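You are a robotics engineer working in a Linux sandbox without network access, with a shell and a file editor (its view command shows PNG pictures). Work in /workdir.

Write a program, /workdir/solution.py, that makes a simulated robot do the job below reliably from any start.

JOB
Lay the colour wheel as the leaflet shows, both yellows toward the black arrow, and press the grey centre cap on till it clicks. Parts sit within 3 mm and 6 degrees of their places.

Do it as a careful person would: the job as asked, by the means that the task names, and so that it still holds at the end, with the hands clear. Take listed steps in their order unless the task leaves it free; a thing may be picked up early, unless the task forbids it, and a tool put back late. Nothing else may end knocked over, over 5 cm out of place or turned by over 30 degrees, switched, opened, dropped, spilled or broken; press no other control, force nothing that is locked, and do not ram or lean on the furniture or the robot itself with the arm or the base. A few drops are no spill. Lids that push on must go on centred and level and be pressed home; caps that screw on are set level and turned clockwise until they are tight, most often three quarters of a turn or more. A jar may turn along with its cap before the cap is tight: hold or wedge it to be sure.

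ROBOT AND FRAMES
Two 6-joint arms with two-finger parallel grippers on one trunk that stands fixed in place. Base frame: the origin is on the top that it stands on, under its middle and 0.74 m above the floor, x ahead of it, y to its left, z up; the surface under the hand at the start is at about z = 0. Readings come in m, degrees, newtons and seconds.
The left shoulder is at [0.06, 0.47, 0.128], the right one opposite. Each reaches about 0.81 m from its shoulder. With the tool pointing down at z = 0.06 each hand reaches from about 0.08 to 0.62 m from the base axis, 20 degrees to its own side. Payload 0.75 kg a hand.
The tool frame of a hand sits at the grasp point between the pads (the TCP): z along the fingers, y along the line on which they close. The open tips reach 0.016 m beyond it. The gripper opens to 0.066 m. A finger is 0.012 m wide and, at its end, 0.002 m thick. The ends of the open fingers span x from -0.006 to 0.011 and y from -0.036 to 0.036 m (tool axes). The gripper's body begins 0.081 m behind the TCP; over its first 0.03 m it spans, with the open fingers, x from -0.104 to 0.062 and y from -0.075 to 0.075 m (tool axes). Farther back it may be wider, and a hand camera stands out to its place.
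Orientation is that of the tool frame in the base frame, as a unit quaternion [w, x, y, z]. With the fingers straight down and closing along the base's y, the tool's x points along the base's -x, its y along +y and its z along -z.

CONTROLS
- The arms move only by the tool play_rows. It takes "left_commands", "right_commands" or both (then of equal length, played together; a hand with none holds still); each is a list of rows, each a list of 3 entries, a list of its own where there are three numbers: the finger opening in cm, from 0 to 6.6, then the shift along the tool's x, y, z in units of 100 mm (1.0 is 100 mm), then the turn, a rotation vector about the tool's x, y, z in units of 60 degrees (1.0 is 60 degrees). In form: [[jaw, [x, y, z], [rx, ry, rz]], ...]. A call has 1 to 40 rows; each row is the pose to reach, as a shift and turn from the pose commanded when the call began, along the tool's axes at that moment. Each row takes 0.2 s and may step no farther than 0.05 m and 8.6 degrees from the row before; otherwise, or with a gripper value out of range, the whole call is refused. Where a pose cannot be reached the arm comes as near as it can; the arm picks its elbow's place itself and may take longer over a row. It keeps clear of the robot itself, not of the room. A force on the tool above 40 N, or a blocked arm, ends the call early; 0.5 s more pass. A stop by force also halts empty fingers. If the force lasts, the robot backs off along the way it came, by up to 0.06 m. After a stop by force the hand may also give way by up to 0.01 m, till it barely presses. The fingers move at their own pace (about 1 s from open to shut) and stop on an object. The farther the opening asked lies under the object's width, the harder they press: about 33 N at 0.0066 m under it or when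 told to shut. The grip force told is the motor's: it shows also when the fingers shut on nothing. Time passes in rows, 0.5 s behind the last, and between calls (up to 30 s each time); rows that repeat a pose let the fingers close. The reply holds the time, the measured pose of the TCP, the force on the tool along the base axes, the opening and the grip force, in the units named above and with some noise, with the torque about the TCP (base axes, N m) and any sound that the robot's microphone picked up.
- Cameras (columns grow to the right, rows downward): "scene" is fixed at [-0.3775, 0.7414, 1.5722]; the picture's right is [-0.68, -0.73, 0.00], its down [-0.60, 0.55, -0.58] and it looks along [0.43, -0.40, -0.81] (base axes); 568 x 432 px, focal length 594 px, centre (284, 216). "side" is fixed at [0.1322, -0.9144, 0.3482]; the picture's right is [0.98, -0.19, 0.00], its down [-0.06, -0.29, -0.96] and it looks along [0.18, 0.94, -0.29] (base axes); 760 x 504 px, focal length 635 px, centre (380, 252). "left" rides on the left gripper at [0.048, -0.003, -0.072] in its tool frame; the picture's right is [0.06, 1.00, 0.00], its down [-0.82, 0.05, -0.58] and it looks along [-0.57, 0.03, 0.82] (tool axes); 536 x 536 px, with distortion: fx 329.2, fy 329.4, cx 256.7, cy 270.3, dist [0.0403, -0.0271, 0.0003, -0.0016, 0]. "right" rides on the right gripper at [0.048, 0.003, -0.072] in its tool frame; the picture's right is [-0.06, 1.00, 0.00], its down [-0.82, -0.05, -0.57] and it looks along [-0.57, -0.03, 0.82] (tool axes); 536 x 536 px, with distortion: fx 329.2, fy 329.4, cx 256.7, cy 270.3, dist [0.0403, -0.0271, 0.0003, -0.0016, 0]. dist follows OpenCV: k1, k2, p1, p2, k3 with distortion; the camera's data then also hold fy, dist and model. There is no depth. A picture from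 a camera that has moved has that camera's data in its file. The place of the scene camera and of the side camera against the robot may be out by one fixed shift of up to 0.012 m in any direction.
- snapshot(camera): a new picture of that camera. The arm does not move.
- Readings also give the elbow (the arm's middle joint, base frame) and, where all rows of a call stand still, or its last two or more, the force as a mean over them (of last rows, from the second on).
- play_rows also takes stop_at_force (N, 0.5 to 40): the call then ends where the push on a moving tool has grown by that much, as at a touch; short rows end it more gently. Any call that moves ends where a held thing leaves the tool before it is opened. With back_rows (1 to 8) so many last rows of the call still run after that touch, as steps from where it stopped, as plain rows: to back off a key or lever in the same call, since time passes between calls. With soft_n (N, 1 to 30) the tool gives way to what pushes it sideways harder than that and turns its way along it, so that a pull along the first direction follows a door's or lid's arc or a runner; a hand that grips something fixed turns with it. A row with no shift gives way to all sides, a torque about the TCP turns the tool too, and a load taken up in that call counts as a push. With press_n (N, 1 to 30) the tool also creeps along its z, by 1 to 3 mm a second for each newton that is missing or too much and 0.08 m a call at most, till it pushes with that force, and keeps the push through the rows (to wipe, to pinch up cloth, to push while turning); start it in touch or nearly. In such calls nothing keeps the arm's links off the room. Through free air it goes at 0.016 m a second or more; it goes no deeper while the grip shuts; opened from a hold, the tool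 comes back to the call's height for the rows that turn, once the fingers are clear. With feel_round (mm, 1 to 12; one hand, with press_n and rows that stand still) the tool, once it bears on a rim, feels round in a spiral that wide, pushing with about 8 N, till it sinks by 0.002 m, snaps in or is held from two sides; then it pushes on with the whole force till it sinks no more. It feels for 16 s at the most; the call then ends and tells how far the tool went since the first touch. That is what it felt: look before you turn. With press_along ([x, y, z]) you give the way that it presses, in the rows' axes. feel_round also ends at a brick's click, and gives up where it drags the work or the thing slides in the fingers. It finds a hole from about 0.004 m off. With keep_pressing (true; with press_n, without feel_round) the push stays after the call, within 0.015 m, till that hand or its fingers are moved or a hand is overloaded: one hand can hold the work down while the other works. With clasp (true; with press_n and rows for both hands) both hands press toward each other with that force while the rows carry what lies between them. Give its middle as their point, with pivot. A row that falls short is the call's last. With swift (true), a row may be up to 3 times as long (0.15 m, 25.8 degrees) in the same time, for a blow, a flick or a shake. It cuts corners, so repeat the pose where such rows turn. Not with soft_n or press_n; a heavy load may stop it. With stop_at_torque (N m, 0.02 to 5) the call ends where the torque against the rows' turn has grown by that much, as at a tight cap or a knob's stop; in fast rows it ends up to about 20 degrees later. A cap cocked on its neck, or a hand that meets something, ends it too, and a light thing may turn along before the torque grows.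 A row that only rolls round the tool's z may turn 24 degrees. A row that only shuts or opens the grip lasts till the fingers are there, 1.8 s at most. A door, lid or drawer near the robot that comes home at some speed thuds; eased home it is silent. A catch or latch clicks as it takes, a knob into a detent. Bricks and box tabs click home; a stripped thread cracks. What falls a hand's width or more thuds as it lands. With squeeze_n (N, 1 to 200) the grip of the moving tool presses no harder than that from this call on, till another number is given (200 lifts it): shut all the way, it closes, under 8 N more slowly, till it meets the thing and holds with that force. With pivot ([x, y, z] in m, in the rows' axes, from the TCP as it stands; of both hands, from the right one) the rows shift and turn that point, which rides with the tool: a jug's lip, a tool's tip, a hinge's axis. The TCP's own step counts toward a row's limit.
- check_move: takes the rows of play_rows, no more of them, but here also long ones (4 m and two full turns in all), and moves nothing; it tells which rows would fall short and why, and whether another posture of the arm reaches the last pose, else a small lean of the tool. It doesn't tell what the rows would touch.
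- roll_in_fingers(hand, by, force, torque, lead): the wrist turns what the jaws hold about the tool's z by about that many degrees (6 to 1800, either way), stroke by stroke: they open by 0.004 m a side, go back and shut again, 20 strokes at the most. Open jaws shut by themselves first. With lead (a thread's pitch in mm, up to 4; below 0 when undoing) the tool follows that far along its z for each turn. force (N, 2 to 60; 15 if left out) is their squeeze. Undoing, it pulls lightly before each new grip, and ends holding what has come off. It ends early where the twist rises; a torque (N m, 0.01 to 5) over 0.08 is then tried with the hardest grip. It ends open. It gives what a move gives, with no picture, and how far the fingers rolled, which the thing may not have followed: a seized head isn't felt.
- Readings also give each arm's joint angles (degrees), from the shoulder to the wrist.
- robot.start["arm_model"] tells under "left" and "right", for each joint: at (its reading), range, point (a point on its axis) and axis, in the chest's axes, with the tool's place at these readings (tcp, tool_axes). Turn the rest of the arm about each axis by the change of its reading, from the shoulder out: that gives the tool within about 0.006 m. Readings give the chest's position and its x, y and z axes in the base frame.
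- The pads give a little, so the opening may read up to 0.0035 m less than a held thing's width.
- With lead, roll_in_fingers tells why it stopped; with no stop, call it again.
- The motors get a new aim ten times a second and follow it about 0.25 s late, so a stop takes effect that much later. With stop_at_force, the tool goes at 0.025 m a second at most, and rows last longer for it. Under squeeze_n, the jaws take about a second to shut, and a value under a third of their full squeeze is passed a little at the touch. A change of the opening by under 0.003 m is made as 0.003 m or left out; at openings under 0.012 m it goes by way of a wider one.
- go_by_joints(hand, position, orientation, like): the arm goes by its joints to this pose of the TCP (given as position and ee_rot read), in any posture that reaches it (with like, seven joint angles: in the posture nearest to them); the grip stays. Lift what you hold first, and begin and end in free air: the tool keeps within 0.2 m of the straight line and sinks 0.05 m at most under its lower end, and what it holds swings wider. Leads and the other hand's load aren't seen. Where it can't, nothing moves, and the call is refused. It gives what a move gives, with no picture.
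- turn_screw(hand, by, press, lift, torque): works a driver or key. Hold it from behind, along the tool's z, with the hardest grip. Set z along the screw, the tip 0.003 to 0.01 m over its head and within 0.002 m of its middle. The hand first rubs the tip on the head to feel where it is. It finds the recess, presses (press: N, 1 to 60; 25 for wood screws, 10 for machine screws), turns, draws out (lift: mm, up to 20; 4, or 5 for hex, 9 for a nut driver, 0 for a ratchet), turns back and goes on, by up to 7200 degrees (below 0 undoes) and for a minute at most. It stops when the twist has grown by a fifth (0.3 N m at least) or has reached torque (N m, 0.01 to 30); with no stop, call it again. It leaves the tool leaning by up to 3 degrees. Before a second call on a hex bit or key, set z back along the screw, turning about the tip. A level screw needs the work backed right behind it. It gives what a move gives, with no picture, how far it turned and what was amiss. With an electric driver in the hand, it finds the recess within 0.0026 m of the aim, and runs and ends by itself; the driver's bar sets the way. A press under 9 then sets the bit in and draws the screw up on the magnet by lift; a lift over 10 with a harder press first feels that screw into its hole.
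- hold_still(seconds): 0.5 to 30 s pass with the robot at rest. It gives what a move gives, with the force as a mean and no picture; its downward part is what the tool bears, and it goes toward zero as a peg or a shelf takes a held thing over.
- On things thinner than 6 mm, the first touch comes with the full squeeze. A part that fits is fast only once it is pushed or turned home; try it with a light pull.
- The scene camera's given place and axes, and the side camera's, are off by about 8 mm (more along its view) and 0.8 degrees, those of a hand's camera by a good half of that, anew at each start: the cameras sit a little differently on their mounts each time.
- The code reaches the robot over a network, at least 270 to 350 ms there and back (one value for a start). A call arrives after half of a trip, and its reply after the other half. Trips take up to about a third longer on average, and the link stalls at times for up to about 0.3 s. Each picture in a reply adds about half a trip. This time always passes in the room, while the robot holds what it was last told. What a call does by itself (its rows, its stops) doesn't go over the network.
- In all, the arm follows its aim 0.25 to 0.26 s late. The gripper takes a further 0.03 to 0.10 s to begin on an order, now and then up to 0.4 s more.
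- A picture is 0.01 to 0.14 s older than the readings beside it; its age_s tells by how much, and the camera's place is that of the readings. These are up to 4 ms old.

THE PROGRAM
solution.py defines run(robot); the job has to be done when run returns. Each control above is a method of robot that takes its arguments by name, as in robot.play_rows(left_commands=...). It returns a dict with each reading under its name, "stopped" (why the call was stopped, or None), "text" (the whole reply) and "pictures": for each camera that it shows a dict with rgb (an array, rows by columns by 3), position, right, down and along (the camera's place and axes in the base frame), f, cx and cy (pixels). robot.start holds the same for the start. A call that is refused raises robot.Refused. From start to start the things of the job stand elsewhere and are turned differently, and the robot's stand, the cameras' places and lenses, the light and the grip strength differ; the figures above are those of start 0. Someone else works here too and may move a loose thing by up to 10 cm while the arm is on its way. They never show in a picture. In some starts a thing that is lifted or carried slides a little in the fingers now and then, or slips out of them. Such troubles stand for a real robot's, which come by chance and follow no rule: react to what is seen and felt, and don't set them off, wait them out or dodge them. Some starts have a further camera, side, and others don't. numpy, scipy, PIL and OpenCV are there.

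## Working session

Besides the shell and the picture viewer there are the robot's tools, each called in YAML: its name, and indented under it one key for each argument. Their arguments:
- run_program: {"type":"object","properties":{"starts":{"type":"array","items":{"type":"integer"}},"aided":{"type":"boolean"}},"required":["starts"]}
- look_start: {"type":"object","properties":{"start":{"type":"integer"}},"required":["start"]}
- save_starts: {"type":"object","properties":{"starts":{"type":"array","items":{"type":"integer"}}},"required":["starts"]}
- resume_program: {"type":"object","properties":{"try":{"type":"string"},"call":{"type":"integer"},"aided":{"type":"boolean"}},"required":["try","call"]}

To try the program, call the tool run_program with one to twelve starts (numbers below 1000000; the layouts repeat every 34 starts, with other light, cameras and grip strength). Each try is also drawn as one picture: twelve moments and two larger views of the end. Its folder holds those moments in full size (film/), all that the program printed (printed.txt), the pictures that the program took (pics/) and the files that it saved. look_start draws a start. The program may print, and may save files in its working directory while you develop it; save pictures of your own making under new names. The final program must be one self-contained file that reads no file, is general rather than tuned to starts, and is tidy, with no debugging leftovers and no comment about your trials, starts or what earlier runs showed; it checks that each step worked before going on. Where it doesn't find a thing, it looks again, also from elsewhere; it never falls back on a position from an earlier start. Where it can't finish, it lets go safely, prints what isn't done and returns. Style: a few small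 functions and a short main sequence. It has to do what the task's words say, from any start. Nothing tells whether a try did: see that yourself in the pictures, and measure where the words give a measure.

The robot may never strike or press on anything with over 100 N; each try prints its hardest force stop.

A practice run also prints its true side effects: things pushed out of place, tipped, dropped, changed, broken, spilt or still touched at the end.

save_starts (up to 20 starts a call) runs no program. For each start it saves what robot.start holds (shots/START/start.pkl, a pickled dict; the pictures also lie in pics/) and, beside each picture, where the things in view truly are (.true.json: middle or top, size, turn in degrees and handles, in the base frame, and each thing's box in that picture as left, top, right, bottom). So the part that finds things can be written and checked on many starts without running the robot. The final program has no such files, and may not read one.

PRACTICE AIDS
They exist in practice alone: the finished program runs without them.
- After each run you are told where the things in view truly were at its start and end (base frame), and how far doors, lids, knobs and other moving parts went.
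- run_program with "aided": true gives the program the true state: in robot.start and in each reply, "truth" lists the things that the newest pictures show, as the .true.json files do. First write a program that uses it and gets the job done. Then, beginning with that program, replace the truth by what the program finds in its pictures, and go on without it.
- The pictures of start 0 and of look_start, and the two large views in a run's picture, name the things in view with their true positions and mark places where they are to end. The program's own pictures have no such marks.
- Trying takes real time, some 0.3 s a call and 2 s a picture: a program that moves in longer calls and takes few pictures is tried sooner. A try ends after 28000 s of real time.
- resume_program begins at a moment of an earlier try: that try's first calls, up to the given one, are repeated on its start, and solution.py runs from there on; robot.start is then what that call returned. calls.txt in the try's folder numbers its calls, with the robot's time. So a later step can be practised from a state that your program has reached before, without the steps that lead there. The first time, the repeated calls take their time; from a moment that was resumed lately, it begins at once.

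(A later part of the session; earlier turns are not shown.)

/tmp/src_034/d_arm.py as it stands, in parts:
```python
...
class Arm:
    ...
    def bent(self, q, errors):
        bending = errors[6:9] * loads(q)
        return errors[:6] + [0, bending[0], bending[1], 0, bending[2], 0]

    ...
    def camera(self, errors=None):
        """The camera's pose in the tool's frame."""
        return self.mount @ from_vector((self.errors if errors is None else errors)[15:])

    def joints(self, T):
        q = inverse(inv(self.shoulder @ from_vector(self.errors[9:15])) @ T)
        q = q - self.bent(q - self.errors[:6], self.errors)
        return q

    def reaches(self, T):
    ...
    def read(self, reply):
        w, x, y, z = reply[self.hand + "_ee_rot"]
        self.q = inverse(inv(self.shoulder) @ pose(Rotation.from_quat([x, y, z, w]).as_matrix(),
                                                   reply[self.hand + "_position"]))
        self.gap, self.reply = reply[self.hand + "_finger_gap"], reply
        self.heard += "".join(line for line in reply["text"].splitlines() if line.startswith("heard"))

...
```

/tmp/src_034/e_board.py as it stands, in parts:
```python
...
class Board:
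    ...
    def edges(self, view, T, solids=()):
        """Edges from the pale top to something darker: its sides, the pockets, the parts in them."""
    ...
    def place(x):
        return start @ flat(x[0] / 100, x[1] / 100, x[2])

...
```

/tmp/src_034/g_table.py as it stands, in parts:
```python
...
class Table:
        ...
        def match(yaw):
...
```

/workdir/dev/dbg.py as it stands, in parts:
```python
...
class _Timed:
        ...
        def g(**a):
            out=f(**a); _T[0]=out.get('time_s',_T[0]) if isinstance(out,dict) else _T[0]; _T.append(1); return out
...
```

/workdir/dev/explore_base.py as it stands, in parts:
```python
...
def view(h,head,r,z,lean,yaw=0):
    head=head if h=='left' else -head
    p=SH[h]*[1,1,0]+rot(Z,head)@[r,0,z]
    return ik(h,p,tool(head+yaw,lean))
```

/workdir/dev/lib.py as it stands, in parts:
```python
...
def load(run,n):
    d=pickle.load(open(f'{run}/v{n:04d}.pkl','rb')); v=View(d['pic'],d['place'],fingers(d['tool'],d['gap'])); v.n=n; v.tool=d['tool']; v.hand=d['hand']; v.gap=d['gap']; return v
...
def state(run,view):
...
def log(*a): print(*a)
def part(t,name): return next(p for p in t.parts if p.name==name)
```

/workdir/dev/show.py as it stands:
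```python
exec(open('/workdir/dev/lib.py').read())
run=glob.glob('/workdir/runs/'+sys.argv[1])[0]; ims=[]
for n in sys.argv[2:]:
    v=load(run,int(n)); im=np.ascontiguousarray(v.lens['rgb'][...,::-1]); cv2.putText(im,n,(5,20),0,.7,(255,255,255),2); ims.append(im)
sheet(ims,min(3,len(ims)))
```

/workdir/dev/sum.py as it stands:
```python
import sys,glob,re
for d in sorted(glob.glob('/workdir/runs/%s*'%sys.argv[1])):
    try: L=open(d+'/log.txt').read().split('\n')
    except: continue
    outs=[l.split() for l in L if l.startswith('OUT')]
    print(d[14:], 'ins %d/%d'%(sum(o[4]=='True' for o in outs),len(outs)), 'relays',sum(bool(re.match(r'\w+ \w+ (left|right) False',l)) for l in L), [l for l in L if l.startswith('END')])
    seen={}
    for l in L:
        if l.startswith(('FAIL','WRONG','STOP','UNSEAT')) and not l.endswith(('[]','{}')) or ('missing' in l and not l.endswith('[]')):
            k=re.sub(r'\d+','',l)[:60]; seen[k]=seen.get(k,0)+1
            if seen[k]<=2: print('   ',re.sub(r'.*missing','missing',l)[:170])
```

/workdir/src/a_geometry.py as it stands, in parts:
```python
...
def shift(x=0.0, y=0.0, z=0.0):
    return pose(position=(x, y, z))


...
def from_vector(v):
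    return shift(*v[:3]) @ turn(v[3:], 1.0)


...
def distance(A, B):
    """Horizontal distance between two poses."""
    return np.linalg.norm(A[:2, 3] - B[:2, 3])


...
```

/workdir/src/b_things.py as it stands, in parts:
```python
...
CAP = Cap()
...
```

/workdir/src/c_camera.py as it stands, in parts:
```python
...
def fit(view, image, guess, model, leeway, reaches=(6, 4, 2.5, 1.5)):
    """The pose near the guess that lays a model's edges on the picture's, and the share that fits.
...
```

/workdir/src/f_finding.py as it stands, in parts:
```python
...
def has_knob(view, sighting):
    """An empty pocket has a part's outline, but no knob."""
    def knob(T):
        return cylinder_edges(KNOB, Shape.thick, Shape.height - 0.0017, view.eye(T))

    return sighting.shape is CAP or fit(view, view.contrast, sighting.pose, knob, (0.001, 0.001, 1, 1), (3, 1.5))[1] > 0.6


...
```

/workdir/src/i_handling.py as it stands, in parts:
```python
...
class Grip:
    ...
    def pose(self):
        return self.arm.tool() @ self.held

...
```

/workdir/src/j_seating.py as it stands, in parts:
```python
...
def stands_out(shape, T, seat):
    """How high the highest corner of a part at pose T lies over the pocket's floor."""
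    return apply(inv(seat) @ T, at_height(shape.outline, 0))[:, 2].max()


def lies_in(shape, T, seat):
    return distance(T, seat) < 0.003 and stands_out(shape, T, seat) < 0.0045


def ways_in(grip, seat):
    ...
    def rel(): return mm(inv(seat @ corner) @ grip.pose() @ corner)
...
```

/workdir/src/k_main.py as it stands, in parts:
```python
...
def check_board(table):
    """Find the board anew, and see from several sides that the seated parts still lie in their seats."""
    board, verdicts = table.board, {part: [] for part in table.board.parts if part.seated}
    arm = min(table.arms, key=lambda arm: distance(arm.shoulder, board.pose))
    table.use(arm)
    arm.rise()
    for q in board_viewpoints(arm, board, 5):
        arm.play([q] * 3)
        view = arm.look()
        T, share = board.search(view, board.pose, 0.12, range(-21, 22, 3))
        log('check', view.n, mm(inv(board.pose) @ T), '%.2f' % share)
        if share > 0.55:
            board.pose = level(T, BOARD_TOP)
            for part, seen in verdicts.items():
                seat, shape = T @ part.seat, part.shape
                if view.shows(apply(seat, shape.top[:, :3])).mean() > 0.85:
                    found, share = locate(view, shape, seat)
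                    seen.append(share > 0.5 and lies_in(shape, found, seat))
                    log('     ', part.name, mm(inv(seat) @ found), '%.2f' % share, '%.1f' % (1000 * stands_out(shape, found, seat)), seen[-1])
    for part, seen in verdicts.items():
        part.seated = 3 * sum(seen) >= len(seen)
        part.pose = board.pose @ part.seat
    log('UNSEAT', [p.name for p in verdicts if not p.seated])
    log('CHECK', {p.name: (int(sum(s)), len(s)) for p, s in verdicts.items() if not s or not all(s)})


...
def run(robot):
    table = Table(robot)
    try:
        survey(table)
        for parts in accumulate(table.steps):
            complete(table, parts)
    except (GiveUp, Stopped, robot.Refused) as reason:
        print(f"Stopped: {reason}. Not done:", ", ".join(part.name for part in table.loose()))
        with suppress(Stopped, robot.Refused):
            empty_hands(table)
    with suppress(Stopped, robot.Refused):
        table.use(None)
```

```bash
cd /workdir; cat dev/lib.py; python3 dev/show.py 037_start70 191 192 193
```

```text
import glob,pickle,sys,time
for f in sorted(glob.glob('/workdir/src/[a-y]_*.py')): exec(compile(open(f).read(),f,'exec'))
np.set_printoptions(precision=2,suppress=True,linewidth=200)
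def mm(T): return np.r_[T[:3,3]*1000,to_vector(T)[3:]].round(2)
def load(run,n):
    d=pickle.load(open(f'{run}/v{n:04d}.pkl','rb')); v=View(d['pic'],d['place'],fingers(d['tool'],d['gap'])); v.n=n; v.tool=d['tool']; v.hand=d['hand']; v.gap=d['gap']; return v
def draw(v,items,zoom=2,crop=None,at=None):
    im=cv2.resize(v.lens['rgb'][...,::-1],None,fx=zoom,fy=zoom,interpolation=cv2.INTER_CUBIC); U=[]
    for pts,col in items:
        u=(v.project(pts)+.5)*zoom-.5; U.append(u)
        for a in u: cv2.circle(im,(int(round(a[0])),int(round(a[1]))),1,col,-1)
    if crop:
        c=(np.vstack(U[:1]).mean(0) if at is None else np.array(at)*zoom).astype(int).clip(crop,len(im)-crop); im=im[c[1]-crop:c[1]+crop,c[0]-crop:c[0]+crop]
    return np.ascontiguousarray(im)
def sheet(ims,n,name='a'):
    ims=list(ims)
    while len(ims)%n: ims.append(0*ims[0])
    cv2.imwrite(f'/workdir/v/{name}.jpg',np.vstack([np.hstack(ims[i:i+n]) for i in range(0,len(ims),n)]),[1,88])
def state(run,view):
    "table as saved last before this view"
    best=None
    for f in sorted(glob.glob(run+'/state*.pkl')):
        d=pickle.load(open(f,'rb'))
        if d['nv']<=view: best=d
    t=Table.__new__(Table); t.steps=list_steps(); t.parts=sum(t.steps,[]); t.board=Board(t.parts[:-1]); t.board.pose=best['board']; t.leaflet=best['leaflet']; t.obstacles=best['obstacles']
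    for p,(T,s) in zip(t.parts,best['parts']): p.pose,p.seated=T,s
    t.arms=[]
    for a in best['arms']: arm=Arm.__new__(Arm); arm.__dict__.update(a); t.arms.append(arm)
    return t
def log(*a): print(*a)
def part(t,name): return next(p for p in t.parts if p.name==name)
```

View /workdir/v/a.jpg

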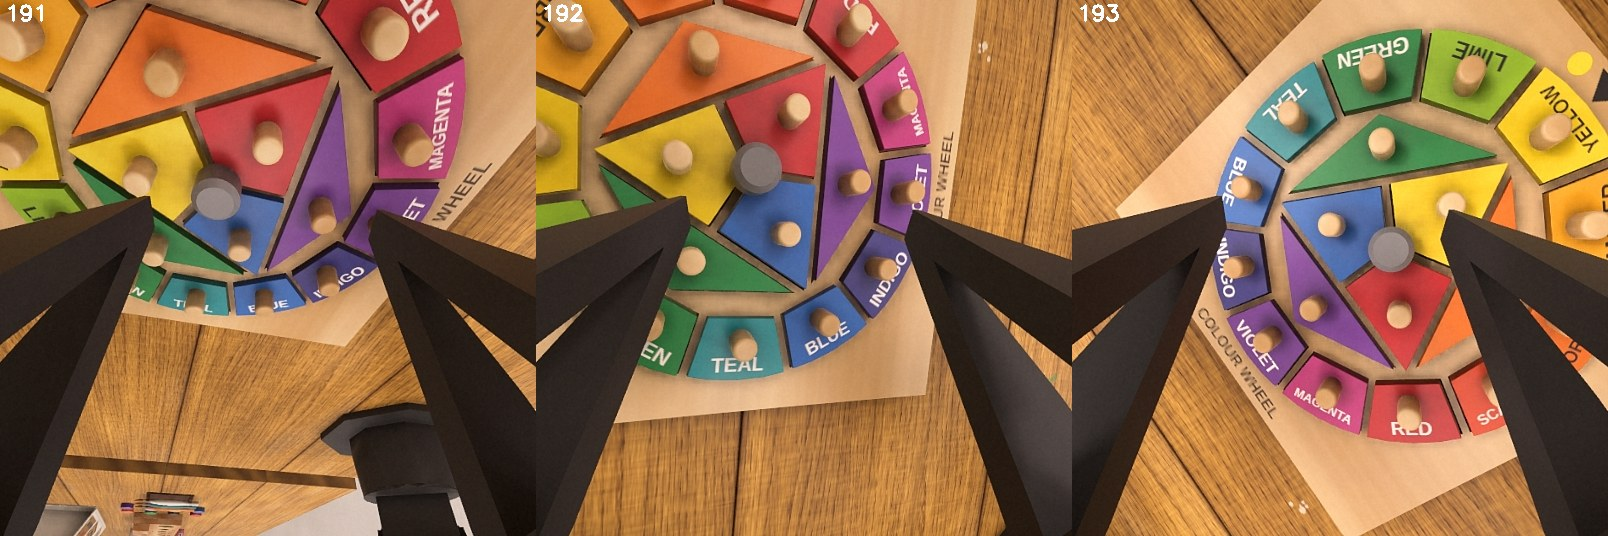

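```bash
cd /workdir; cat > dev/chk.py <<'E'
exec(open('/workdir/dev/lib.py').read())
import re,collections
rows=[]
for run in sorted(glob.glob('/workdir/runs/03[5-7]*')):
    if 'start56' in run: continue
    v=None
    for l in open(run+'/log.txt'):
        if l.startswith('check'):
            n=int(l.split()[1]); d=pickle.load(open(f'{run}/v{n:04d}.pkl','rb')); t=state(run,n); v=d['place']
        m=re.match(r'      (\w+ \w+) \[(.*)\] (\S+) (\S+) (True|False)',l)
        if m:
            p=part(t,m[1]); x=np.array(m[2].split(),float); x[:3]/=1000; seat=t.board.pose@p.seat; T=seat@from_vector(x)
            sight=v[:3,3]-T[:3,3]; T2=shift(*sight/sight[2]*max(0,seat[2,3]-T[2,3]))@T
            rows.append((run[-7:],n,p.name,float(m[3]),m[5]=='True',1000*distance(T2,seat),1000*stands_out(p.shape,T2,seat)))
for kind in ('kite','triangle','segment','cap'):
    R=[r for r in rows if kind in r[2]]
    print(kind,len(R),'old false',sum(not r[4] for r in R),'new false',sum(not(r[3]>.5 and r[5]<3 and r[6]<4.5) for r in R),'share',sum(r[3]<=.5 for r in R),'dist',sum(r[5]>=3 for r in R),'out',sum(r[6]>=4.5 for r in R), np.percentile([r[6] for r in R],[50,90,99]))
G=collections.defaultdict(list)
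for r in rows: G[r[0],r[2],len([1 for q in rows if q[0]==r[0] and 0]) ].append(r)
# groups of consecutive views
worst=[]
for k,R in G.items():
    R.sort(key=lambda r:r[1]); g=[[R[0]]]
    for r in R[1:]:
        if r[1]-g[-1][0][1]<5: g[-1].append(r)
        else: g.append([r])
    for a in g:
        ok=sum(r[3]>.5 and r[5]<3 and r[6]<4.5 for r in a)
        if ok/len(a)<=.5: print(k[:2],a[0][1],ok,len(a),[(r[3],round(r[5],1),round(r[6],1)) for r in a])
E
python3 dev/chk.py
```

```text
kite 1021 old false 7 new false 2 share 0 dist 0 out 2 [1.31 2.65 3.61]
triangle 900 old false 81 new false 48 share 1 dist 5 out 42 [1.51 3.89 6.04]
segment 1569 old false 4 new false 1 share 0 dist 0 out 1 [0.92 1.98 3.2 ]Traceback (most recent call last):
  File "/workdir/dev/chk.py", line 17, in <module>
    print(kind,len(R),'old false',sum(not r[4] for r in R),'new false',sum(not(r[3]>.5 and r[5]<3 and r[6]<4.5) for r in R),'share',sum(r[3]<=.5 for r in R),'dist',sum(r[5]>=3 for r in R),'out',sum(r[6]>=4.5 for r in R), np.percentile([r[6] for r in R],[50,90,99]))
                                                                                                                                                                                                                             ~~~~~~~~~~~~~^^^^^^^^^^^^^^^^^^^^^^^^^^^^^^
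    return _quantile_unchecked(
        a, q, axis, out, overwrite_input, method, keepdims, weights)
    return _ureduce(a,
                    func=_quantile_ureduce_func,
    ...<5 lines>...
                    overwrite_input=overwrite_input,
                    method=method)
    r = func(a, **kwargs)
    result = _quantile(arr,
                       quantiles=q,
    ...<2 lines>...
                       out=out,
                       weights=wgt)
    slices_having_nans = np.isnan(arr[-1, ...])
                                  ~~~^^^^^^^^^
IndexError: index -1 is out of bounds for axis 0 with size 0
```

```bash
cd /workdir; sed -i "s/,'segment','cap')/,'segment')/" dev/chk.py; python3 dev/chk.py | cut -c1-220
```

```text
kite 1021 old false 7 new false 2 share 0 dist 0 out 2 [1.31 2.65 3.61]
triangle 900 old false 81 new false 48 share 1 dist 5 out 42 [1.51 3.89 6.04]
segment 1569 old false 4 new false 1 share 0 dist 0 out 1 [0.92 1.98 3.2 ]
('start57', 'orange segment') 184 1 2 [(1.0, np.float64(0.9), np.float64(0.2)), (0.98, np.float64(1.3), np.float64(4.9))]
```

```bash
cd /workdir; python3 - <<'E'
import re
def sub(f,a,b):
    s=open('src/'+f).read(); assert s.count(a)==1,(f,a,s.count(a)); open('src/'+f,'w').write(s.replace(a,b))
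sub('j_seating.py','''def lies_in(shape, T, seat):
    return distance(T, seat)''','''def lies_in(view, shape, T, seat):
    """A picture tells depth poorly: a pose under the pocket's floor is brought up toward the camera."""
    sight = view.place[:3, 3] - T[:3, 3]
    T = shift(*sight / sight[2] * max(0, seat[2, 3] - T[2, 3])) @ T
    return distance(T, seat)''')
sub('j_seating.py','lies_in(shape, T, seat)\n\n\ndef put_in','lies_in(view, shape, T, seat)\n\n\ndef put_in')
sub('k_main.py','lies_in(shape, found, seat)','lies_in(view, shape, found, seat)')
sub('d_arm.py','''        q = q - self.bent(q - self.errors[:6], self.errors)
        return q
''','''        return q - self.bent(q - self.errors[:6], self.errors)
''')
s=open('src/j_seating.py').read().rstrip('\n')+'\n\n\n'; open('src/j_seating.py','w').write(s)
E
cat > fin.sh <<'E'
#!/bin/bash
# builds the final program: the sources without their logging lines
cd /workdir; cat src/[a-y]_*.py | grep -v '^ *log(\|^ *def rel()' > ${1:-solution.py}
python3 -m py_compile ${1:-solution.py}; python3 -m pyflakes ${1:-solution.py}; python3 -m pycodestyle --max-line-length=120 ${1:-solution.py} 2>&1 | head -30
E
chmod +x fin.sh; ./fin.sh /tmp/fin.py; awk 'length>120{print FILENAME": "FNR": "$0}' /tmp/fin.py; wc -l /tmp/fin.py
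```

```text
python3.13: No module named pycodestyle
/tmp/fin.py: 608:             image = (image - cv2.GaussianBlur(image * seen, (0, 0), 4) / (cv2.GaussianBlur(seen, (0, 0), 4) + 1e-3)) * seen
/tmp/fin.py: 616:         T, share = fit(view, view.pale, best[1], lambda T: self.edges(view, T), (0.01, 0.01, 5, 5), (8, 6, 4, 3, 2, 1.5))
/tmp/fin.py: 805:     return sighting.shape is CAP or fit(view, view.contrast, sighting.pose, knob, (0.001, 0.001, 1, 1), (3, 1.5))[1] > 0.6
/tmp/fin.py: 820:             T, share = fit(view, view.contrast, T, lambda T: shape.edges(view, T), leeway, (1 + 2 * pixels, 1 + pixels, 2, 1.5))
/tmp/fin.py: 901:         return [s for s in found if all(np.linalg.norm((s.pose - T)[:3, 3]) > 0.012 for T in taken) and has_knob(view, s)]
1431 /tmp/fin.py
python3.13: No module named pyflakes
```

```bash
cd /workdir; python3 - <<'E'
def sub(f,a,b):
    s=open('src/'+f).read(); assert s.count(a)==1,(f,a,s.count(a)); open('src/'+f,'w').write(s.replace(a,b))
sub('e_board.py','''            image = (image - cv2.GaussianBlur(image * seen, (0, 0), 4) / (cv2.GaussianBlur(seen, (0, 0), 4) + 1e-3)) * seen
''','''            around = cv2.GaussianBlur(image * seen, (0, 0), 4) / (cv2.GaussianBlur(seen, (0, 0), 4) + 1e-3)
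            image = (image - around) * seen
''')
sub('e_board.py','''        T, share = fit(view, view.pale, best[1], lambda T: self.edges(view, T), (0.01, 0.01, 5, 5), (8, 6, 4, 3, 2, 1.5))
''','''        leeway, reaches = (0.01, 0.01, 5, 5), (8, 6, 4, 3, 2, 1.5)
        T, share = fit(view, view.pale, best[1], lambda T: self.edges(view, T), leeway, reaches)
''')
sub('f_finding.py','''    return sighting.shape is CAP or fit(view, view.contrast, sighting.pose, knob, (0.001, 0.001, 1, 1), (3, 1.5))[1] > 0.6
''','''    if sighting.shape is CAP:
        return True
    return fit(view, view.contrast, sighting.pose, knob, (0.001, 0.001, 1, 1), (3, 1.5))[1] > 0.6
''')
sub('f_finding.py','''            T, share = fit(view, view.contrast, T, lambda T: shape.edges(view, T), leeway, (1 + 2 * pixels, 1 + pixels, 2, 1.5))
''','''            reaches = (1 + 2 * pixels, 1 + pixels, 2, 1.5)
            T, share = fit(view, view.contrast, T, lambda T: shape.edges(view, T), leeway, reaches)
''')
sub('g_table.py','''        return [s for s in found if all(np.linalg.norm((s.pose - T)[:3, 3]) > 0.012 for T in taken) and has_knob(view, s)]
''','''        found = [s for s in found if all(np.linalg.norm((s.pose - T)[:3, 3]) > 0.012 for T in taken)]
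        return [s for s in found if has_knob(view, s)]
''')
sub('k_main.py','''    except (GiveUp, Stopped, robot.Refused) as reason:''','''    except (GiveUp, Stopped, robot.Refused, ValueError) as reason:''')
E
cat > dev/lint.py <<'E'
import ast,sys,builtins,symtable,collections
src=open(sys.argv[1]).read(); tree=ast.parse(src)
loads=collections.Counter(n.id for n in ast.walk(tree) if isinstance(n,ast.Name) and isinstance(n.ctx,ast.Load))
attrs=collections.Counter(n.attr for n in ast.walk(tree) if isinstance(n,ast.Attribute) and isinstance(n.ctx,ast.Load))
top=symtable.symtable(src,'s','exec'); G={s.get_name() for s in top.get_symbols() if s.is_assigned() or s.is_imported()}
print('unused globals',[g for g in G if not loads[g]])
def walk(t):
    for s in t.get_symbols():
        n=s.get_name()
        if s.is_global() and n not in G and not hasattr(builtins,n): print('undefined',n,t.get_name())
        if t.get_type()=='function' and s.is_local() and not s.is_referenced() and n not in('_','.0','self'):
            def used(t): return any((n in [x.get_name() for x in c.get_symbols() if x.is_free()]) or used(c) for c in t.get_children())
            if not used(t): print('unused local',n,t.get_name())
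        if t.get_type()=='class' and s.is_assigned() and not attrs[n] and not s.is_referenced() and not n.startswith('__'): print('unused member',n,t.get_name())
    for c in t.get_children(): walk(c)
walk(top)
print('unused attrs',{n.attr for n in ast.walk(tree) if isinstance(n,ast.Attribute) and isinstance(n.ctx,ast.Store) and not attrs[n.attr]})
L=src.split('\n')
for i,l in enumerate(L):
    if len(l)>120 or l!=l.rstrip(): print('line',i+1,len(l))
    if l.startswith(('def ','class ','# ---')) and i>20 and not L[i-1].startswith('@') and (L[i-1] or L[i-2]) and not L[i-2].startswith('# ---'): print('blank',i+1,l)
E
cat > fin.sh <<'E'
#!/bin/bash
# builds the final program: the sources without their logging lines
cd /workdir; cat src/[a-y]_*.py | grep -v '^ *log(\|^ *def rel()' > ${1:-solution.py}
python3 -m py_compile ${1:-solution.py}; python3 dev/lint.py ${1:-solution.py}
E
./fin.sh /tmp/fin.py; ./mk.sh full; python3 -c "import numpy as np; print(np.linalg.LinAlgError.__mro__)"
```

```text
unused globals ['run']
unused local function slopes
unused local ways __init__
unused local beside cylinder_edges
unused local tool fingers
unused local gap fingers
unused local middle outline_matches
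unused local label read_label
unused local hue doubts_about
unused local clipped doubts_about
unused local label doubts_about
unused local slack doubts_about
unused local x column
unused local y column
unused local radius column
unused local robot __init__
unused local taken on_board
unused local merit identify
unused local part identify
unused local aside look_around
unused local T every_way_round
unused local costs every_way_round
unused local way spare
unused attrs set()
(<class 'numpy.linalg.LinAlgError'>, <class 'ValueError'>, <class 'Exception'>, <class 'BaseException'>, <class 'object'>)
```

run_program:
  starts: [68,71,72,73,74,75,76]

```text
start 68: the program ran to its end; ended at 1758 s after 771 calls; force stops 0; side effects: none; picture: runs/038_start68/film.png
truly, at the start (base frame, m): colour wheel board middle [0.426, -0.024, 0.019], turned -78.0 degrees; yellow kite middle [0.663, 0.29, 0.014], turned -41.0 degrees; red kite middle [0.288, 0.479, 0.014], turned -3.0 degrees; blue kite middle [0.485, 0.243, 0.014], turned 18.0 degrees; orange triangle middle [0.533, -0.369, 0.014], turned -9.0 degrees; violet triangle middle [0.241, -0.317, 0.014], turned -91.0 degrees; green triangle middle [0.421, -0.417, 0.014], turned -95.0 degrees; yellow segment middle [0.409, -0.311, 0.014], turned -101.0 degrees; amber segment middle [0.463, 0.464, 0.014], turned 27.0 degrees; orange segment middle [0.098, -0.226, 0.014], turned 116.0 degrees; scarlet segment middle [0.36, 0.272, 0.014], turned -100.0 degrees; red segment middle [0.264, 0.174, 0.014], turned 11.0 degrees; magenta segment middle [0.167, -0.119, 0.014], turned 13.0 degrees; violet segment middle [0.06, 0.171, 0.014], turned 173.0 degrees; indigo segment middle [0.332, -0.454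, 0.014], turned 148.0 degrees; blue segment middle [0.21, 0.39, 0.014], turned -62.0 degrees
truly, at the end (base frame, m): colour wheel board middle [0.423, -0.025, 0.019], turned -78.0 degrees; yellow kite middle [0.46, -0.017, 0.03], turned -78.0 degrees; red kite middle [0.411, -0.061, 0.03], turned 162.0 degrees; blue kite middle [0.398, 0.003, 0.03], turned 42.0 degrees; orange triangle middle [0.461, -0.068, 0.03], turned -138.0 degrees; violet triangle middle [0.366, -0.037, 0.03], turned 102.0 degrees; green triangle middle [0.44, 0.029, 0.03], turned -18.0 degrees; yellow segment middle [0.517, -0.005, 0.03], turned -78.0 degrees; amber segment middle [0.515, -0.054, 0.03], turned -107.0 degrees; orange segment middle [0.488, -0.097, 0.03], turned -138.0 degrees; scarlet segment middle [0.443, -0.12, 0.03], turned -168.0 degrees; red segment middle [0.394, -0.117, 0.03], turned 163.0 degrees; magenta segment middle [0.351, -0.091, 0.03], turned 132.0 degrees; violet segment middle [0.328, -0.045, 0.03], turned 102.0 degrees; indigo segment middle [0.331, 0.004, 0.03], turned 72.0 degrees; blue segment middle [0.358, 0.047, 0.03], turned 43.0 degrees

start 71: the program ran to its end; ended at 1983 s after 906 calls; force stops 0; side effects: none; picture: runs/038_start71/film.png
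truly, at the start (base frame, m): colour wheel board middle [0.414, 0.093, 0.019], turned -88.0 degrees; yellow kite middle [0.322, 0.406, 0.014], turned -102.0 degrees; red kite middle [0.421, 0.38, 0.014], turned 2.0 degrees; blue kite middle [0.178, 0.319, 0.014], turned 8.0 degrees; orange triangle middle [0.398, -0.422, 0.014], turned 170.0 degrees; violet triangle middle [0.592, -0.29, 0.014], turned 118.0 degrees; green triangle middle [0.416, -0.306, 0.014], turned -62.0 degrees; yellow segment middle [0.123, 0.097, 0.014], turned 168.0 degrees; amber segment middle [0.515, 0.433, 0.014], turned -62.0 degrees; orange segment middle [0.065, -0.146, 0.014], turned -155.0 degrees; scarlet segment middle [0.213, 0.543, 0.014], turned -162.0 degrees; red segment middle [0.19, 0.218, 0.014], turned 125.0 degrees; magenta segment middle [0.31, -0.194, 0.014], turned 90.0 degrees; violet segment middle [0.47, 0.29, 0.014], turned 158.0 degrees; indigo segment middle [0.194, -0.275, 0.014], turned -157.0 degrees; blue segment middle [0.312, 0.516, 0.014], turned -113.0 degrees
truly, at the end (base frame, m): colour wheel board middle [0.414, 0.094, 0.019], turned -88.0 degrees; yellow kite middle [0.451, 0.095, 0.03], turned -88.0 degrees; red kite middle [0.397, 0.061, 0.03], turned 152.0 degrees; blue kite middle [0.394, 0.125, 0.03], turned 32.0 degrees; orange triangle middle [0.443, 0.045, 0.03], turned -148.0 degrees; violet triangle middle [0.357, 0.09, 0.03], turned 92.0 degrees; green triangle middle [0.442, 0.144, 0.03], turned -28.0 degrees; yellow segment middle [0.511, 0.096, 0.03], turned -88.0 degrees; amber segment middle [0.5, 0.048, 0.03], turned -118.0 degrees; orange segment middle [0.465, 0.012, 0.03], turned -148.0 degrees; scarlet segment middle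 [0.417, -0.003, 0.03], turned -177.0 degrees; red segment middle [0.369, 0.008, 0.03], turned 152.0 degrees; magenta segment middle [0.332, 0.042, 0.03], turned 122.0 degrees; violet segment middle [0.318, 0.09, 0.03], turned 91.0 degrees; indigo segment middle [0.329, 0.139, 0.03], turned 62.0 degrees; blue segment middle [0.363, 0.175, 0.03], turned 32.0 degrees
The scarlet segment needs another try: out of reach
The scarlet segment needs another try: out of reach
The scarlet segment needs another try: out of reach
The scarlet segment needs another try: out of reach

start 72: the program ran to its end; ended at 1802 s after 806 calls; force stops 0; side effects: none; picture: runs/038_start72/film.png
truly, at the start (base frame, m): colour wheel board middle [0.383, 0.11, 0.019], turned -92.0 degrees; yellow kite middle [0.423, 0.387, 0.014], turned -102.0 degrees; red kite middle [0.303, 0.366, 0.014], turned -89.0 degrees; blue kite middle [0.17, 0.318, 0.014], turned -89.0 degrees; orange triangle middle [0.521, -0.137, 0.014], turned 97.0 degrees; violet triangle middle [0.386, -0.116, 0.014], turned -75.0 degrees; green triangle middle [0.39, -0.397, 0.014], turned -104.0 degrees; yellow segment middle [0.16, 0.071, 0.014], turned -44.0 degrees; amber segment middle [0.154, 0.207, 0.014], turned 50.0 degrees; orange segment middle [0.38, -0.217, 0.014], turned 6.0 degrees; scarlet segment middle [0.275, 0.489, 0.014], turned 76.0 degrees; red segment middle [0.316, 0.585, 0.014], turned -160.0 degrees; magenta segment middle [0.068, -0.263, 0.014], turned 31.0 degrees; violet segment middle [0.538, 0.381, 0.014], turned -67.0 degrees; indigo segment middle [0.37, -0.288, 0.014], turned -133.0 degrees; blue segment middle [0.422, 0.294, 0.014], turned -92.0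 degrees
truly, at the end (base frame, m): colour wheel board middle [0.382, 0.112, 0.019], turned -91.0 degrees; yellow kite middle [0.42, 0.111, 0.03], turned -91.0 degrees; red kite middle [0.363, 0.08, 0.03], turned 149.0 degrees; blue kite middle [0.365, 0.145, 0.03], turned 29.0 degrees; orange triangle middle [0.409, 0.062, 0.03], turned -151.0 degrees; violet triangle middle [0.324, 0.114, 0.03], turned 89.0 degrees; green triangle middle [0.412, 0.162, 0.03], turned -31.0 degrees; yellow segment middle [0.479, 0.11, 0.03], turned -92.0 degrees; amber segment middle [0.465, 0.062, 0.03], turned -121.0 degrees; orange segment middle [0.429, 0.028, 0.03], turned -152.0 degrees; scarlet segment middle [0.38, 0.016, 0.03], turned 178.0 degrees; red segment middle [0.332, 0.03, 0.03], turned 149.0 degrees; magenta segment middle [0.297, 0.066, 0.03], turned 120.0 degrees; violet segment middle [0.286, 0.114, 0.03], turned 88.0 degrees; indigo segment middle [0.3, 0.163, 0.03], turned 59.0 degrees; blue segment middle [0.336, 0.197, 0.03], turned 29.0 degrees
The orange segment needs another try: the fingers missed it

start 73: the program ran to its end; ended at 622 s after 280 calls; force stops 0; side effects: none; picture: runs/038_start73/film.png
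truly, at the start (base frame, m): colour wheel board middle [0.386, 0.072, 0.019], turned 89.0 degrees; yellow kite middle [0.603, 0.421, 0.014], turned -29.0 degrees; red kite middle [0.416, 0.347, 0.014], turned 142.0 degrees; blue kite middle [0.166, 0.244, 0.014], turned 12.0 degrees; orange triangle middle [0.535, -0.175, 0.014], turned -172.0 degrees; violet triangle middle [0.148, -0.123, 0.014], turned 20.0 degrees; green triangle middle [0.469, -0.32, 0.014], turned 77.0 degrees; yellow segment middle [0.289, -0.305, 0.014], turned 117.0 degrees; amber segment middle [0.305, 0.28, 0.014], turned -46.0 degrees; orange segment middle [0.376, -0.236, 0.014], turned -130.0 degrees; scarlet segment middle [0.238, 0.466, 0.014], turned -178.0 degrees; red segment middle [0.195, 0.084, 0.014], turned -38.0 degrees; magenta segment middle [0.266, -0.112, 0.014], turned 169.0 degrees; violet segment middle [0.377, 0.481, 0.014], turned 162.0 degrees; indigo segment middle [0.194, -0.193, 0.014], turned -2.0 degrees; blue segment middle [0.225, 0.335, 0.014], turned 173.0 degrees
truly, at the end (base frame, m): colour wheel board middle [0.445, 0.059, 0.019], turned 90.0 degrees; yellow kite middle [0.409, 0.059, 0.03], turned 90.0 degrees; red kite middle [0.465, 0.09, 0.03], turned -30.0 degrees; blue kite middle [0.464, 0.025, 0.03], turned -150.0 degrees; orange triangle middle [0.535, -0.175, 0.014], turned -172.0 degrees; violet triangle middle [0.148, -0.123, 0.014], turned 20.0 degrees; green triangle middle [0.469, -0.32, 0.014], turned 77.0 degrees; yellow segment middle [0.289, -0.305, 0.014], turned 117.0 degrees; amber segment middle [0.305, 0.28, 0.014], turned -46.0 degrees; orange segment middle [0.376, -0.236, 0.014], turned -130.0 degrees; scarlet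 segment middle [0.238, 0.466, 0.014], turned -178.0 degrees; red segment middle [0.195, 0.084, 0.014], turned -38.0 degrees; magenta segment middle [0.266, -0.112, 0.014], turned 169.0 degrees; violet segment middle [0.377, 0.481, 0.014], turned 162.0 degrees; indigo segment middle [0.194, -0.193, 0.014], turned -2.0 degrees; blue segment middle [0.225, 0.335, 0.014], turned 173.0 degrees
The yellow kite needs another try: the board is not where it was
The orange triangle needs another try: it is not where it was
Stopped: the orange triangle is out of reach. Not done: orange triangle, violet triangle, green triangle, yellow segment, amber segment, orange segment, scarlet segment, red segment, magenta segment, violet segment, indigo segment, blue segment, teal segment, green segment, lime segment, grey cap

start 74: the program ran to its end; ended at 1890 s after 864 calls; force stops 0; side effects: none; picture: runs/038_start74/film.png
truly, at the start (base frame, m): colour wheel board middle [0.34, 0.05, 0.019], turned -90.0 degrees; yellow kite middle [0.424, 0.282, 0.014], turned -93.0 degrees; red kite middle [0.324, 0.496, 0.014], turned 47.0 degrees; blue kite middle [0.518, 0.415, 0.014], turned -157.0 degrees; orange triangle middle [0.45, -0.178, 0.014], turned 95.0 degrees; violet triangle middle [0.252, -0.171, 0.014], turned 17.0 degrees; green triangle middle [0.514, -0.129, 0.014], turned 87.0 degrees; yellow segment middle [0.126, 0.084, 0.014], turned 107.0 degrees; amber segment middle [0.174, 0.348, 0.014], turned -35.0 degrees; orange segment middle [0.17, -0.253, 0.014], turned 170.0 degrees; scarlet segment middle [0.207, 0.253, 0.014], turned 8.0 degrees; red segment middle [0.508, 0.227, 0.014], turned -175.0 degrees; magenta segment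 middle [0.047, -0.096, 0.014], turned 34.0 degrees; violet segment middle [0.298, 0.243, 0.014], turned -126.0 degrees; indigo segment middle [0.417, -0.294, 0.014], turned -17.0 degrees; blue segment middle [0.514, 0.329, 0.014], turned 18.0 degrees
truly, at the end (base frame, m): colour wheel board middle [0.34, 0.05, 0.019], turned -90.0 degrees; yellow kite middle [0.377, 0.05, 0.03], turned -90.0 degrees; red kite middle [0.321, 0.017, 0.03], turned 149.0 degrees; blue kite middle [0.321, 0.082, 0.03], turned 30.0 degrees; orange triangle middle [0.369, -0.001, 0.03], turned -150.0 degrees; violet triangle middle [0.282, 0.051, 0.03], turned 90.0 degrees; green triangle middle [0.369, 0.1, 0.03], turned -30.0 degrees; yellow segment middle [0.437, 0.049, 0.03], turned -91.0 degrees; amber segment middle [0.424, 0.001, 0.03], turned -120.0 degrees; orange segment middle [0.387, -0.034, 0.03], turned -150.0 degrees; scarlet segment middle [0.34, -0.047, 0.03], turned -180.0 degrees; red segment middle [0.292, -0.034, 0.03], turned 150.0 degrees; magenta segment middle [0.256, 0.001, 0.03], turned 120.0 degrees; violet segment middle [0.244, 0.05, 0.03], turned 90.0 degrees; indigo segment middle [0.256, 0.098, 0.03], turned 59.0 degrees; blue segment middle [0.292, 0.133, 0.03], turned 30.0 degrees
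The amber segment needs another try: out of reach
The amber segment needs another try: out of reach
The amber segment needs another try: out of reach
The amber segment needs another try: out of reach
The amber segment needs another try: out of reach
The amber segment needs another try: out of reach

start 75: the program ran to its end; ended at 1702 s after 765 calls; force stops 0; side effects: none; picture: runs/038_start75/film.png
truly, at the start (base frame, m): colour wheel board middle [0.43, -0.077, 0.019], turned -90.0 degrees; yellow kite middle [0.431, 0.419, 0.014], turned 114.0 degrees; red kite middle [0.496, 0.281, 0.014], turned 30.0 degrees; blue kite middle [0.445, 0.143, 0.014], turned -150.0 degrees; orange triangle middle [0.531, -0.327, 0.014], turned -113.0 degrees; violet triangle middle [0.14, -0.144, 0.014], turned -167.0 degrees; green triangle middle [0.367, -0.381, 0.014], turned 21.0 degrees; yellow segment middle [0.186, -0.222, 0.014], turned -136.0 degrees; amber segment middle [0.251, 0.353, 0.014], turned 5.0 degrees; orange segment middle [0.215, -0.426, 0.014], turned -81.0 degrees; scarlet segment middle [0.284, 0.167, 0.014], turned -10.0 degrees; red segment middle [0.195, 0.102, 0.014], turned 15.0 degrees; magenta segment middle [0.2, -0.025, 0.014], turned 143.0 degrees; violet segment middle [0.08, 0.101, 0.014], turned -92.0 degrees; indigo segment middle [0.442, -0.472, 0.014], turned 82.0 degrees; blue segment middle [0.35, 0.446, 0.014], turned -98.0 degrees
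truly, at the end (base frame, m): colour wheel board middle [0.429, -0.078, 0.019], turned -90.0 degrees; yellow kite middle [0.466, -0.079, 0.03], turned -90.0 degrees; red kite middle [0.41, -0.11, 0.03], turned 150.0 degrees; blue kite middle [0.41, -0.045, 0.03], turned 30.0 degrees; orange triangle middle [0.456, -0.129, 0.03], turned -150.0 degrees; violet triangle middle [0.372, -0.076, 0.03], turned 90.0 degrees; green triangle middle [0.458, -0.028, 0.03], turned -30.0 degrees; yellow segment middle [0.525, -0.079, 0.03], turned -91.0 degrees; amber segment middle [0.513, -0.126, 0.03], turned -120.0 degrees; orange segment middle [0.477, -0.162, 0.03], turned -150.0 degrees; scarlet segment middle [0.429, -0.174, 0.03], turned 180.0 degrees; red segment middle [0.38, -0.161, 0.03], turned 150.0 degrees; magenta segment middle [0.345, -0.126, 0.03], turned 120.0 degrees; violet segment middle [0.332, -0.078, 0.03], turned 89.0 degrees; indigo segment middle [0.345, -0.029, 0.03], turned 60.0 degrees; blue segment middle [0.381, 0.005, 0.03], turned 30.0 degrees

start 76: the program ran to its end; ended at 1724 s after 773 calls; force stops 0; side effects: none; picture: runs/038_start76/film.png
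truly, at the start (base frame, m): colour wheel board middle [0.441, -0.091, 0.019], turned -179.0 degrees; yellow kite middle [0.098, 0.339, 0.014], turned -35.0 degrees; red kite middle [0.482, 0.188, 0.014], turned -74.0 degrees; blue kite middle [0.287, 0.296, 0.014], turned 153.0 degrees; orange triangle middle [0.458, -0.299, 0.014], turned -9.0 degrees; violet triangle middle [0.315, -0.37, 0.014], turned -157.0 degrees; green triangle middle [0.27, -0.59, 0.014], turned 76.0 degrees; yellow segment middle [0.245, -0.287, 0.014], turned 80.0 degrees; amber segment middle [0.35, 0.144, 0.014], turned -88.0 degrees; orange segment middle [0.345, -0.464, 0.014], turned -106.0 degrees; scarlet segment middle [0.4, 0.346, 0.014], turned -3.0 degrees; red segment middle [0.157, -0.107, 0.014], turned -142.0 degrees; magenta segment middle [0.125, -0.224, 0.014], turned -27.0 degrees; violet segment middle [0.268, 0.179, 0.014], turned -41.0 degrees; indigo segment middle [0.581, -0.354, 0.014], turned -96.0 degrees; blue segment middle [0.417, 0.098, 0.014], turned 169.0 degrees
truly, at the end (base frame, m): colour wheel board middle [0.44, -0.091, 0.019], turned -179.0 degrees; yellow kite middle [0.441, -0.128, 0.03], turned -179.0 degrees; red kite middle [0.408, -0.073, 0.03], turned 61.0 degrees; blue kite middle [0.473, -0.071, 0.03], turned -59.0 degrees; orange triangle middle [0.391, -0.12, 0.03], turned 121.0 degrees; violet triangle middle [0.439, -0.033, 0.03], turned 1.0 degrees; green triangle middle [0.491, -0.119, 0.03], turned -119.0 degrees; yellow segment middle [0.442, -0.188, 0.03], turned -179.0 degrees; amber segment middle [0.393, -0.175, 0.03], turned 150.0 degrees; orange segment middle [0.358, -0.141, 0.03], turned 121.0 degrees; scarlet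 segment middle [0.344, -0.092, 0.03], turned 91.0 degrees; red segment middle [0.356, -0.044, 0.03], turned 60.0 degrees; magenta segment middle [0.391, -0.008, 0.03], turned 32.0 degrees; violet segment middle [0.438, 0.005, 0.03], turned 1.0 degrees; indigo segment middle [0.487, -0.006, 0.03], turned -29.0 degrees; blue segment middle [0.523, -0.041, 0.03], turned -59.0 degrees
```

```bash
cd /workdir; python3 dev/sum.py 038 | cut -c1-330; echo; grep -v "^    \(low\|dip\|push\|level\)\|^      \|   held\|part in seat" runs/038_start73/log.txt | cut -c1-140 | tail -42
```

```text
038_start68 ins 18/18 relays 6 ['END 1758.0 772 1051 144 241']
038_start71 ins 18/19 relays 5 ['END 1983.3 907 1151 169 243']
    STOP out of reach ["left hand out of reach, approached as far as the arm can: row 1 (row 1: the arm would meet the robot's body; short by 0.004 m and 0.0 degrees)"] [ 40.
    FAIL scarlet segment Stopped('out of reach') 121 ['', '']
    STOP out of reach ["left hand out of reach, approached as far as the arm can: row 1 (row 1: the arm would meet the robot's body; short by 0.006 m and 0.0 degrees)"] [ 39.
    FAIL scarlet segment Stopped('out of reach') 132 ['', '']
038_start72 ins 18/20 relays 5 ['END 1801.6 807 1083 155 241']
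    FAIL orange segment Setback('the fingers missed it') 117 ['', '']
038_start73 ins 3/3 relays 0 ['END 622.2 281 521 113 239']
    FAIL yellow kite Setback('the board is not where it was') 53 ['', '']
    FAIL orange triangle Setback('it is not where it was') 82 ['', '']
038_start74 ins 18/18 relays 2 ['END 1890.0 865 1148 180 240']
    STOP out of reach ["left hand out of reach, approached as far as the arm can: row 1 (row 1: the arm would meet the robot's body; short by 0.006 m and 0.0 degrees)"] [-65.
    FAIL amber segment Stopped('out of reach') 103 ['', '']
    STOP out of reach ["left hand out of reach, approached as far as the arm can: row 1 (row 1: the arm would meet the robot's body; short by 0.007 m and 0.0 degrees)"] [-65.
    FAIL amber segment Stopped('out of reach') 114 ['', '']
038_start75 ins 18/18 relays 7 ['END 1701.3 766 1048 147 240']
038_start76 ins 18/18 relays 8 ['END 1723.5 774 1049 145 242']

  gap 0.0115 30.3 [ 1.26  0.46 -0.59  0.11 -0.17 -0.31]
   board [ 0.26  0.12  0.12  0.01  0.05 -0.05] 0.94
  try 0 corner heading 125 9
   board [-0.33  0.11  0.16  0.06  0.03 -0.04] 0.97
   board [ 0.5   0.02 -0.09  0.06  0.05  0.1 ] 0.87
OUT yellow kite 0 True [-0.18 -1.02  1.21 -0.33  0.34 -0.17]
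   board [-0.16 -0.08  0.11  0.05  0.03 -0.07] 0.93
RESULT 68 yellow kite [-0.02 -0.74  0.99  0.23 -0.65 -0.15] 0.83 1.3
== state 199 red kite
red kite left True [178.46  23.49  -0.  ] [-43.  55.  46.  -1.  76. 151.]
  seen 69 [ 0.12  0.21  1.49  0.38  0.41 -0.02] abs [409.33 352.56   1.72]
  gap 0.0115 29.8 [-1.2  -0.27  0.59  0.23  0.12 -0.3 ]
   board [ 0.04  0.04  0.2  -0.02 -0.02 -0.06] 0.92
  try 0 corner heading -151 9
   board [-0.01  0.01  0.26 -0.06 -0.09  0.06] 0.89
   board [ 0.13  0.38 -0.16  0.14  0.16  0.04] 0.75
OUT red kite 0 True [ 1.1  -0.04  1.55  0.42 -0.09 -0.09]
   board [-0.26 -0.46  0.28 -0.03 -0.06 -0.07] 0.91
RESULT 74 red kite [ 0.77 -0.35  1.54  0.32  0.14  0.  ] 0.94 1.7
== state 223 blue kite
blue kite left True [-134.26 -103.02  -18.87] [ -45.   55.   49.  -10.   60. -147.]
  seen 75 [-0.17 -0.22 -2.08  0.03 -0.06 -0.02] abs [160.46 245.42   2.03]
  gap 0.0115 30.1 [ 0.1  -0.12  0.5  -0.08 -0.16  0.38]
   board [ 0.08  0.48  0.2   0.04  0.05 -0.01] 0.93
  try 0 corner heading -120 9
   board [-0.1  -0.17  0.3  -0.01  0.02  0.03] 0.89
   board [ 0.6   1.3  -0.3   0.09 -0.05 -0.23] 0.81
OUT blue kite 0 True [ 0.01  1.46  1.2   0.04 -0.04  0.02]
   board [-0.25 -0.2   0.25 -0.02  0.    0.01] 0.92
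RESULT 80 blue kite [0.01 1.19 1.05 0.46 0.05 0.  ] 1.00 1.3
== state 246 orange triangle
orange triangle left True [  0. 180.   0.] [-45.  46.  63.  -1.  69. -76.]
FAIL orange triangle Setback('it is not where it was') 82 ['', '']
check 82 [-0.25 -0.1  -0.26 -0.02 -0.01  0.05] 0.99
check 83 [ 0.14  0.38  0.43  0.07 -0.07 -0.02] 0.94
check 84 [-0.35  0.06  0.43 -0.1   0.05 -0.01] 0.98
check 85 [ 0.65 -0.79  0.07 -0.01 -0.08  0.06] 0.98
check 86 [-0.08  0.25 -0.04  0.   -0.13 -0.06] 0.94
UNSEAT []
CHECK {}
search orange triangle left 0 87 91 [795.73 651.3   -0.2   -0.04  -0.02  90.2 ]
END 622.2 281 521 113 239
```

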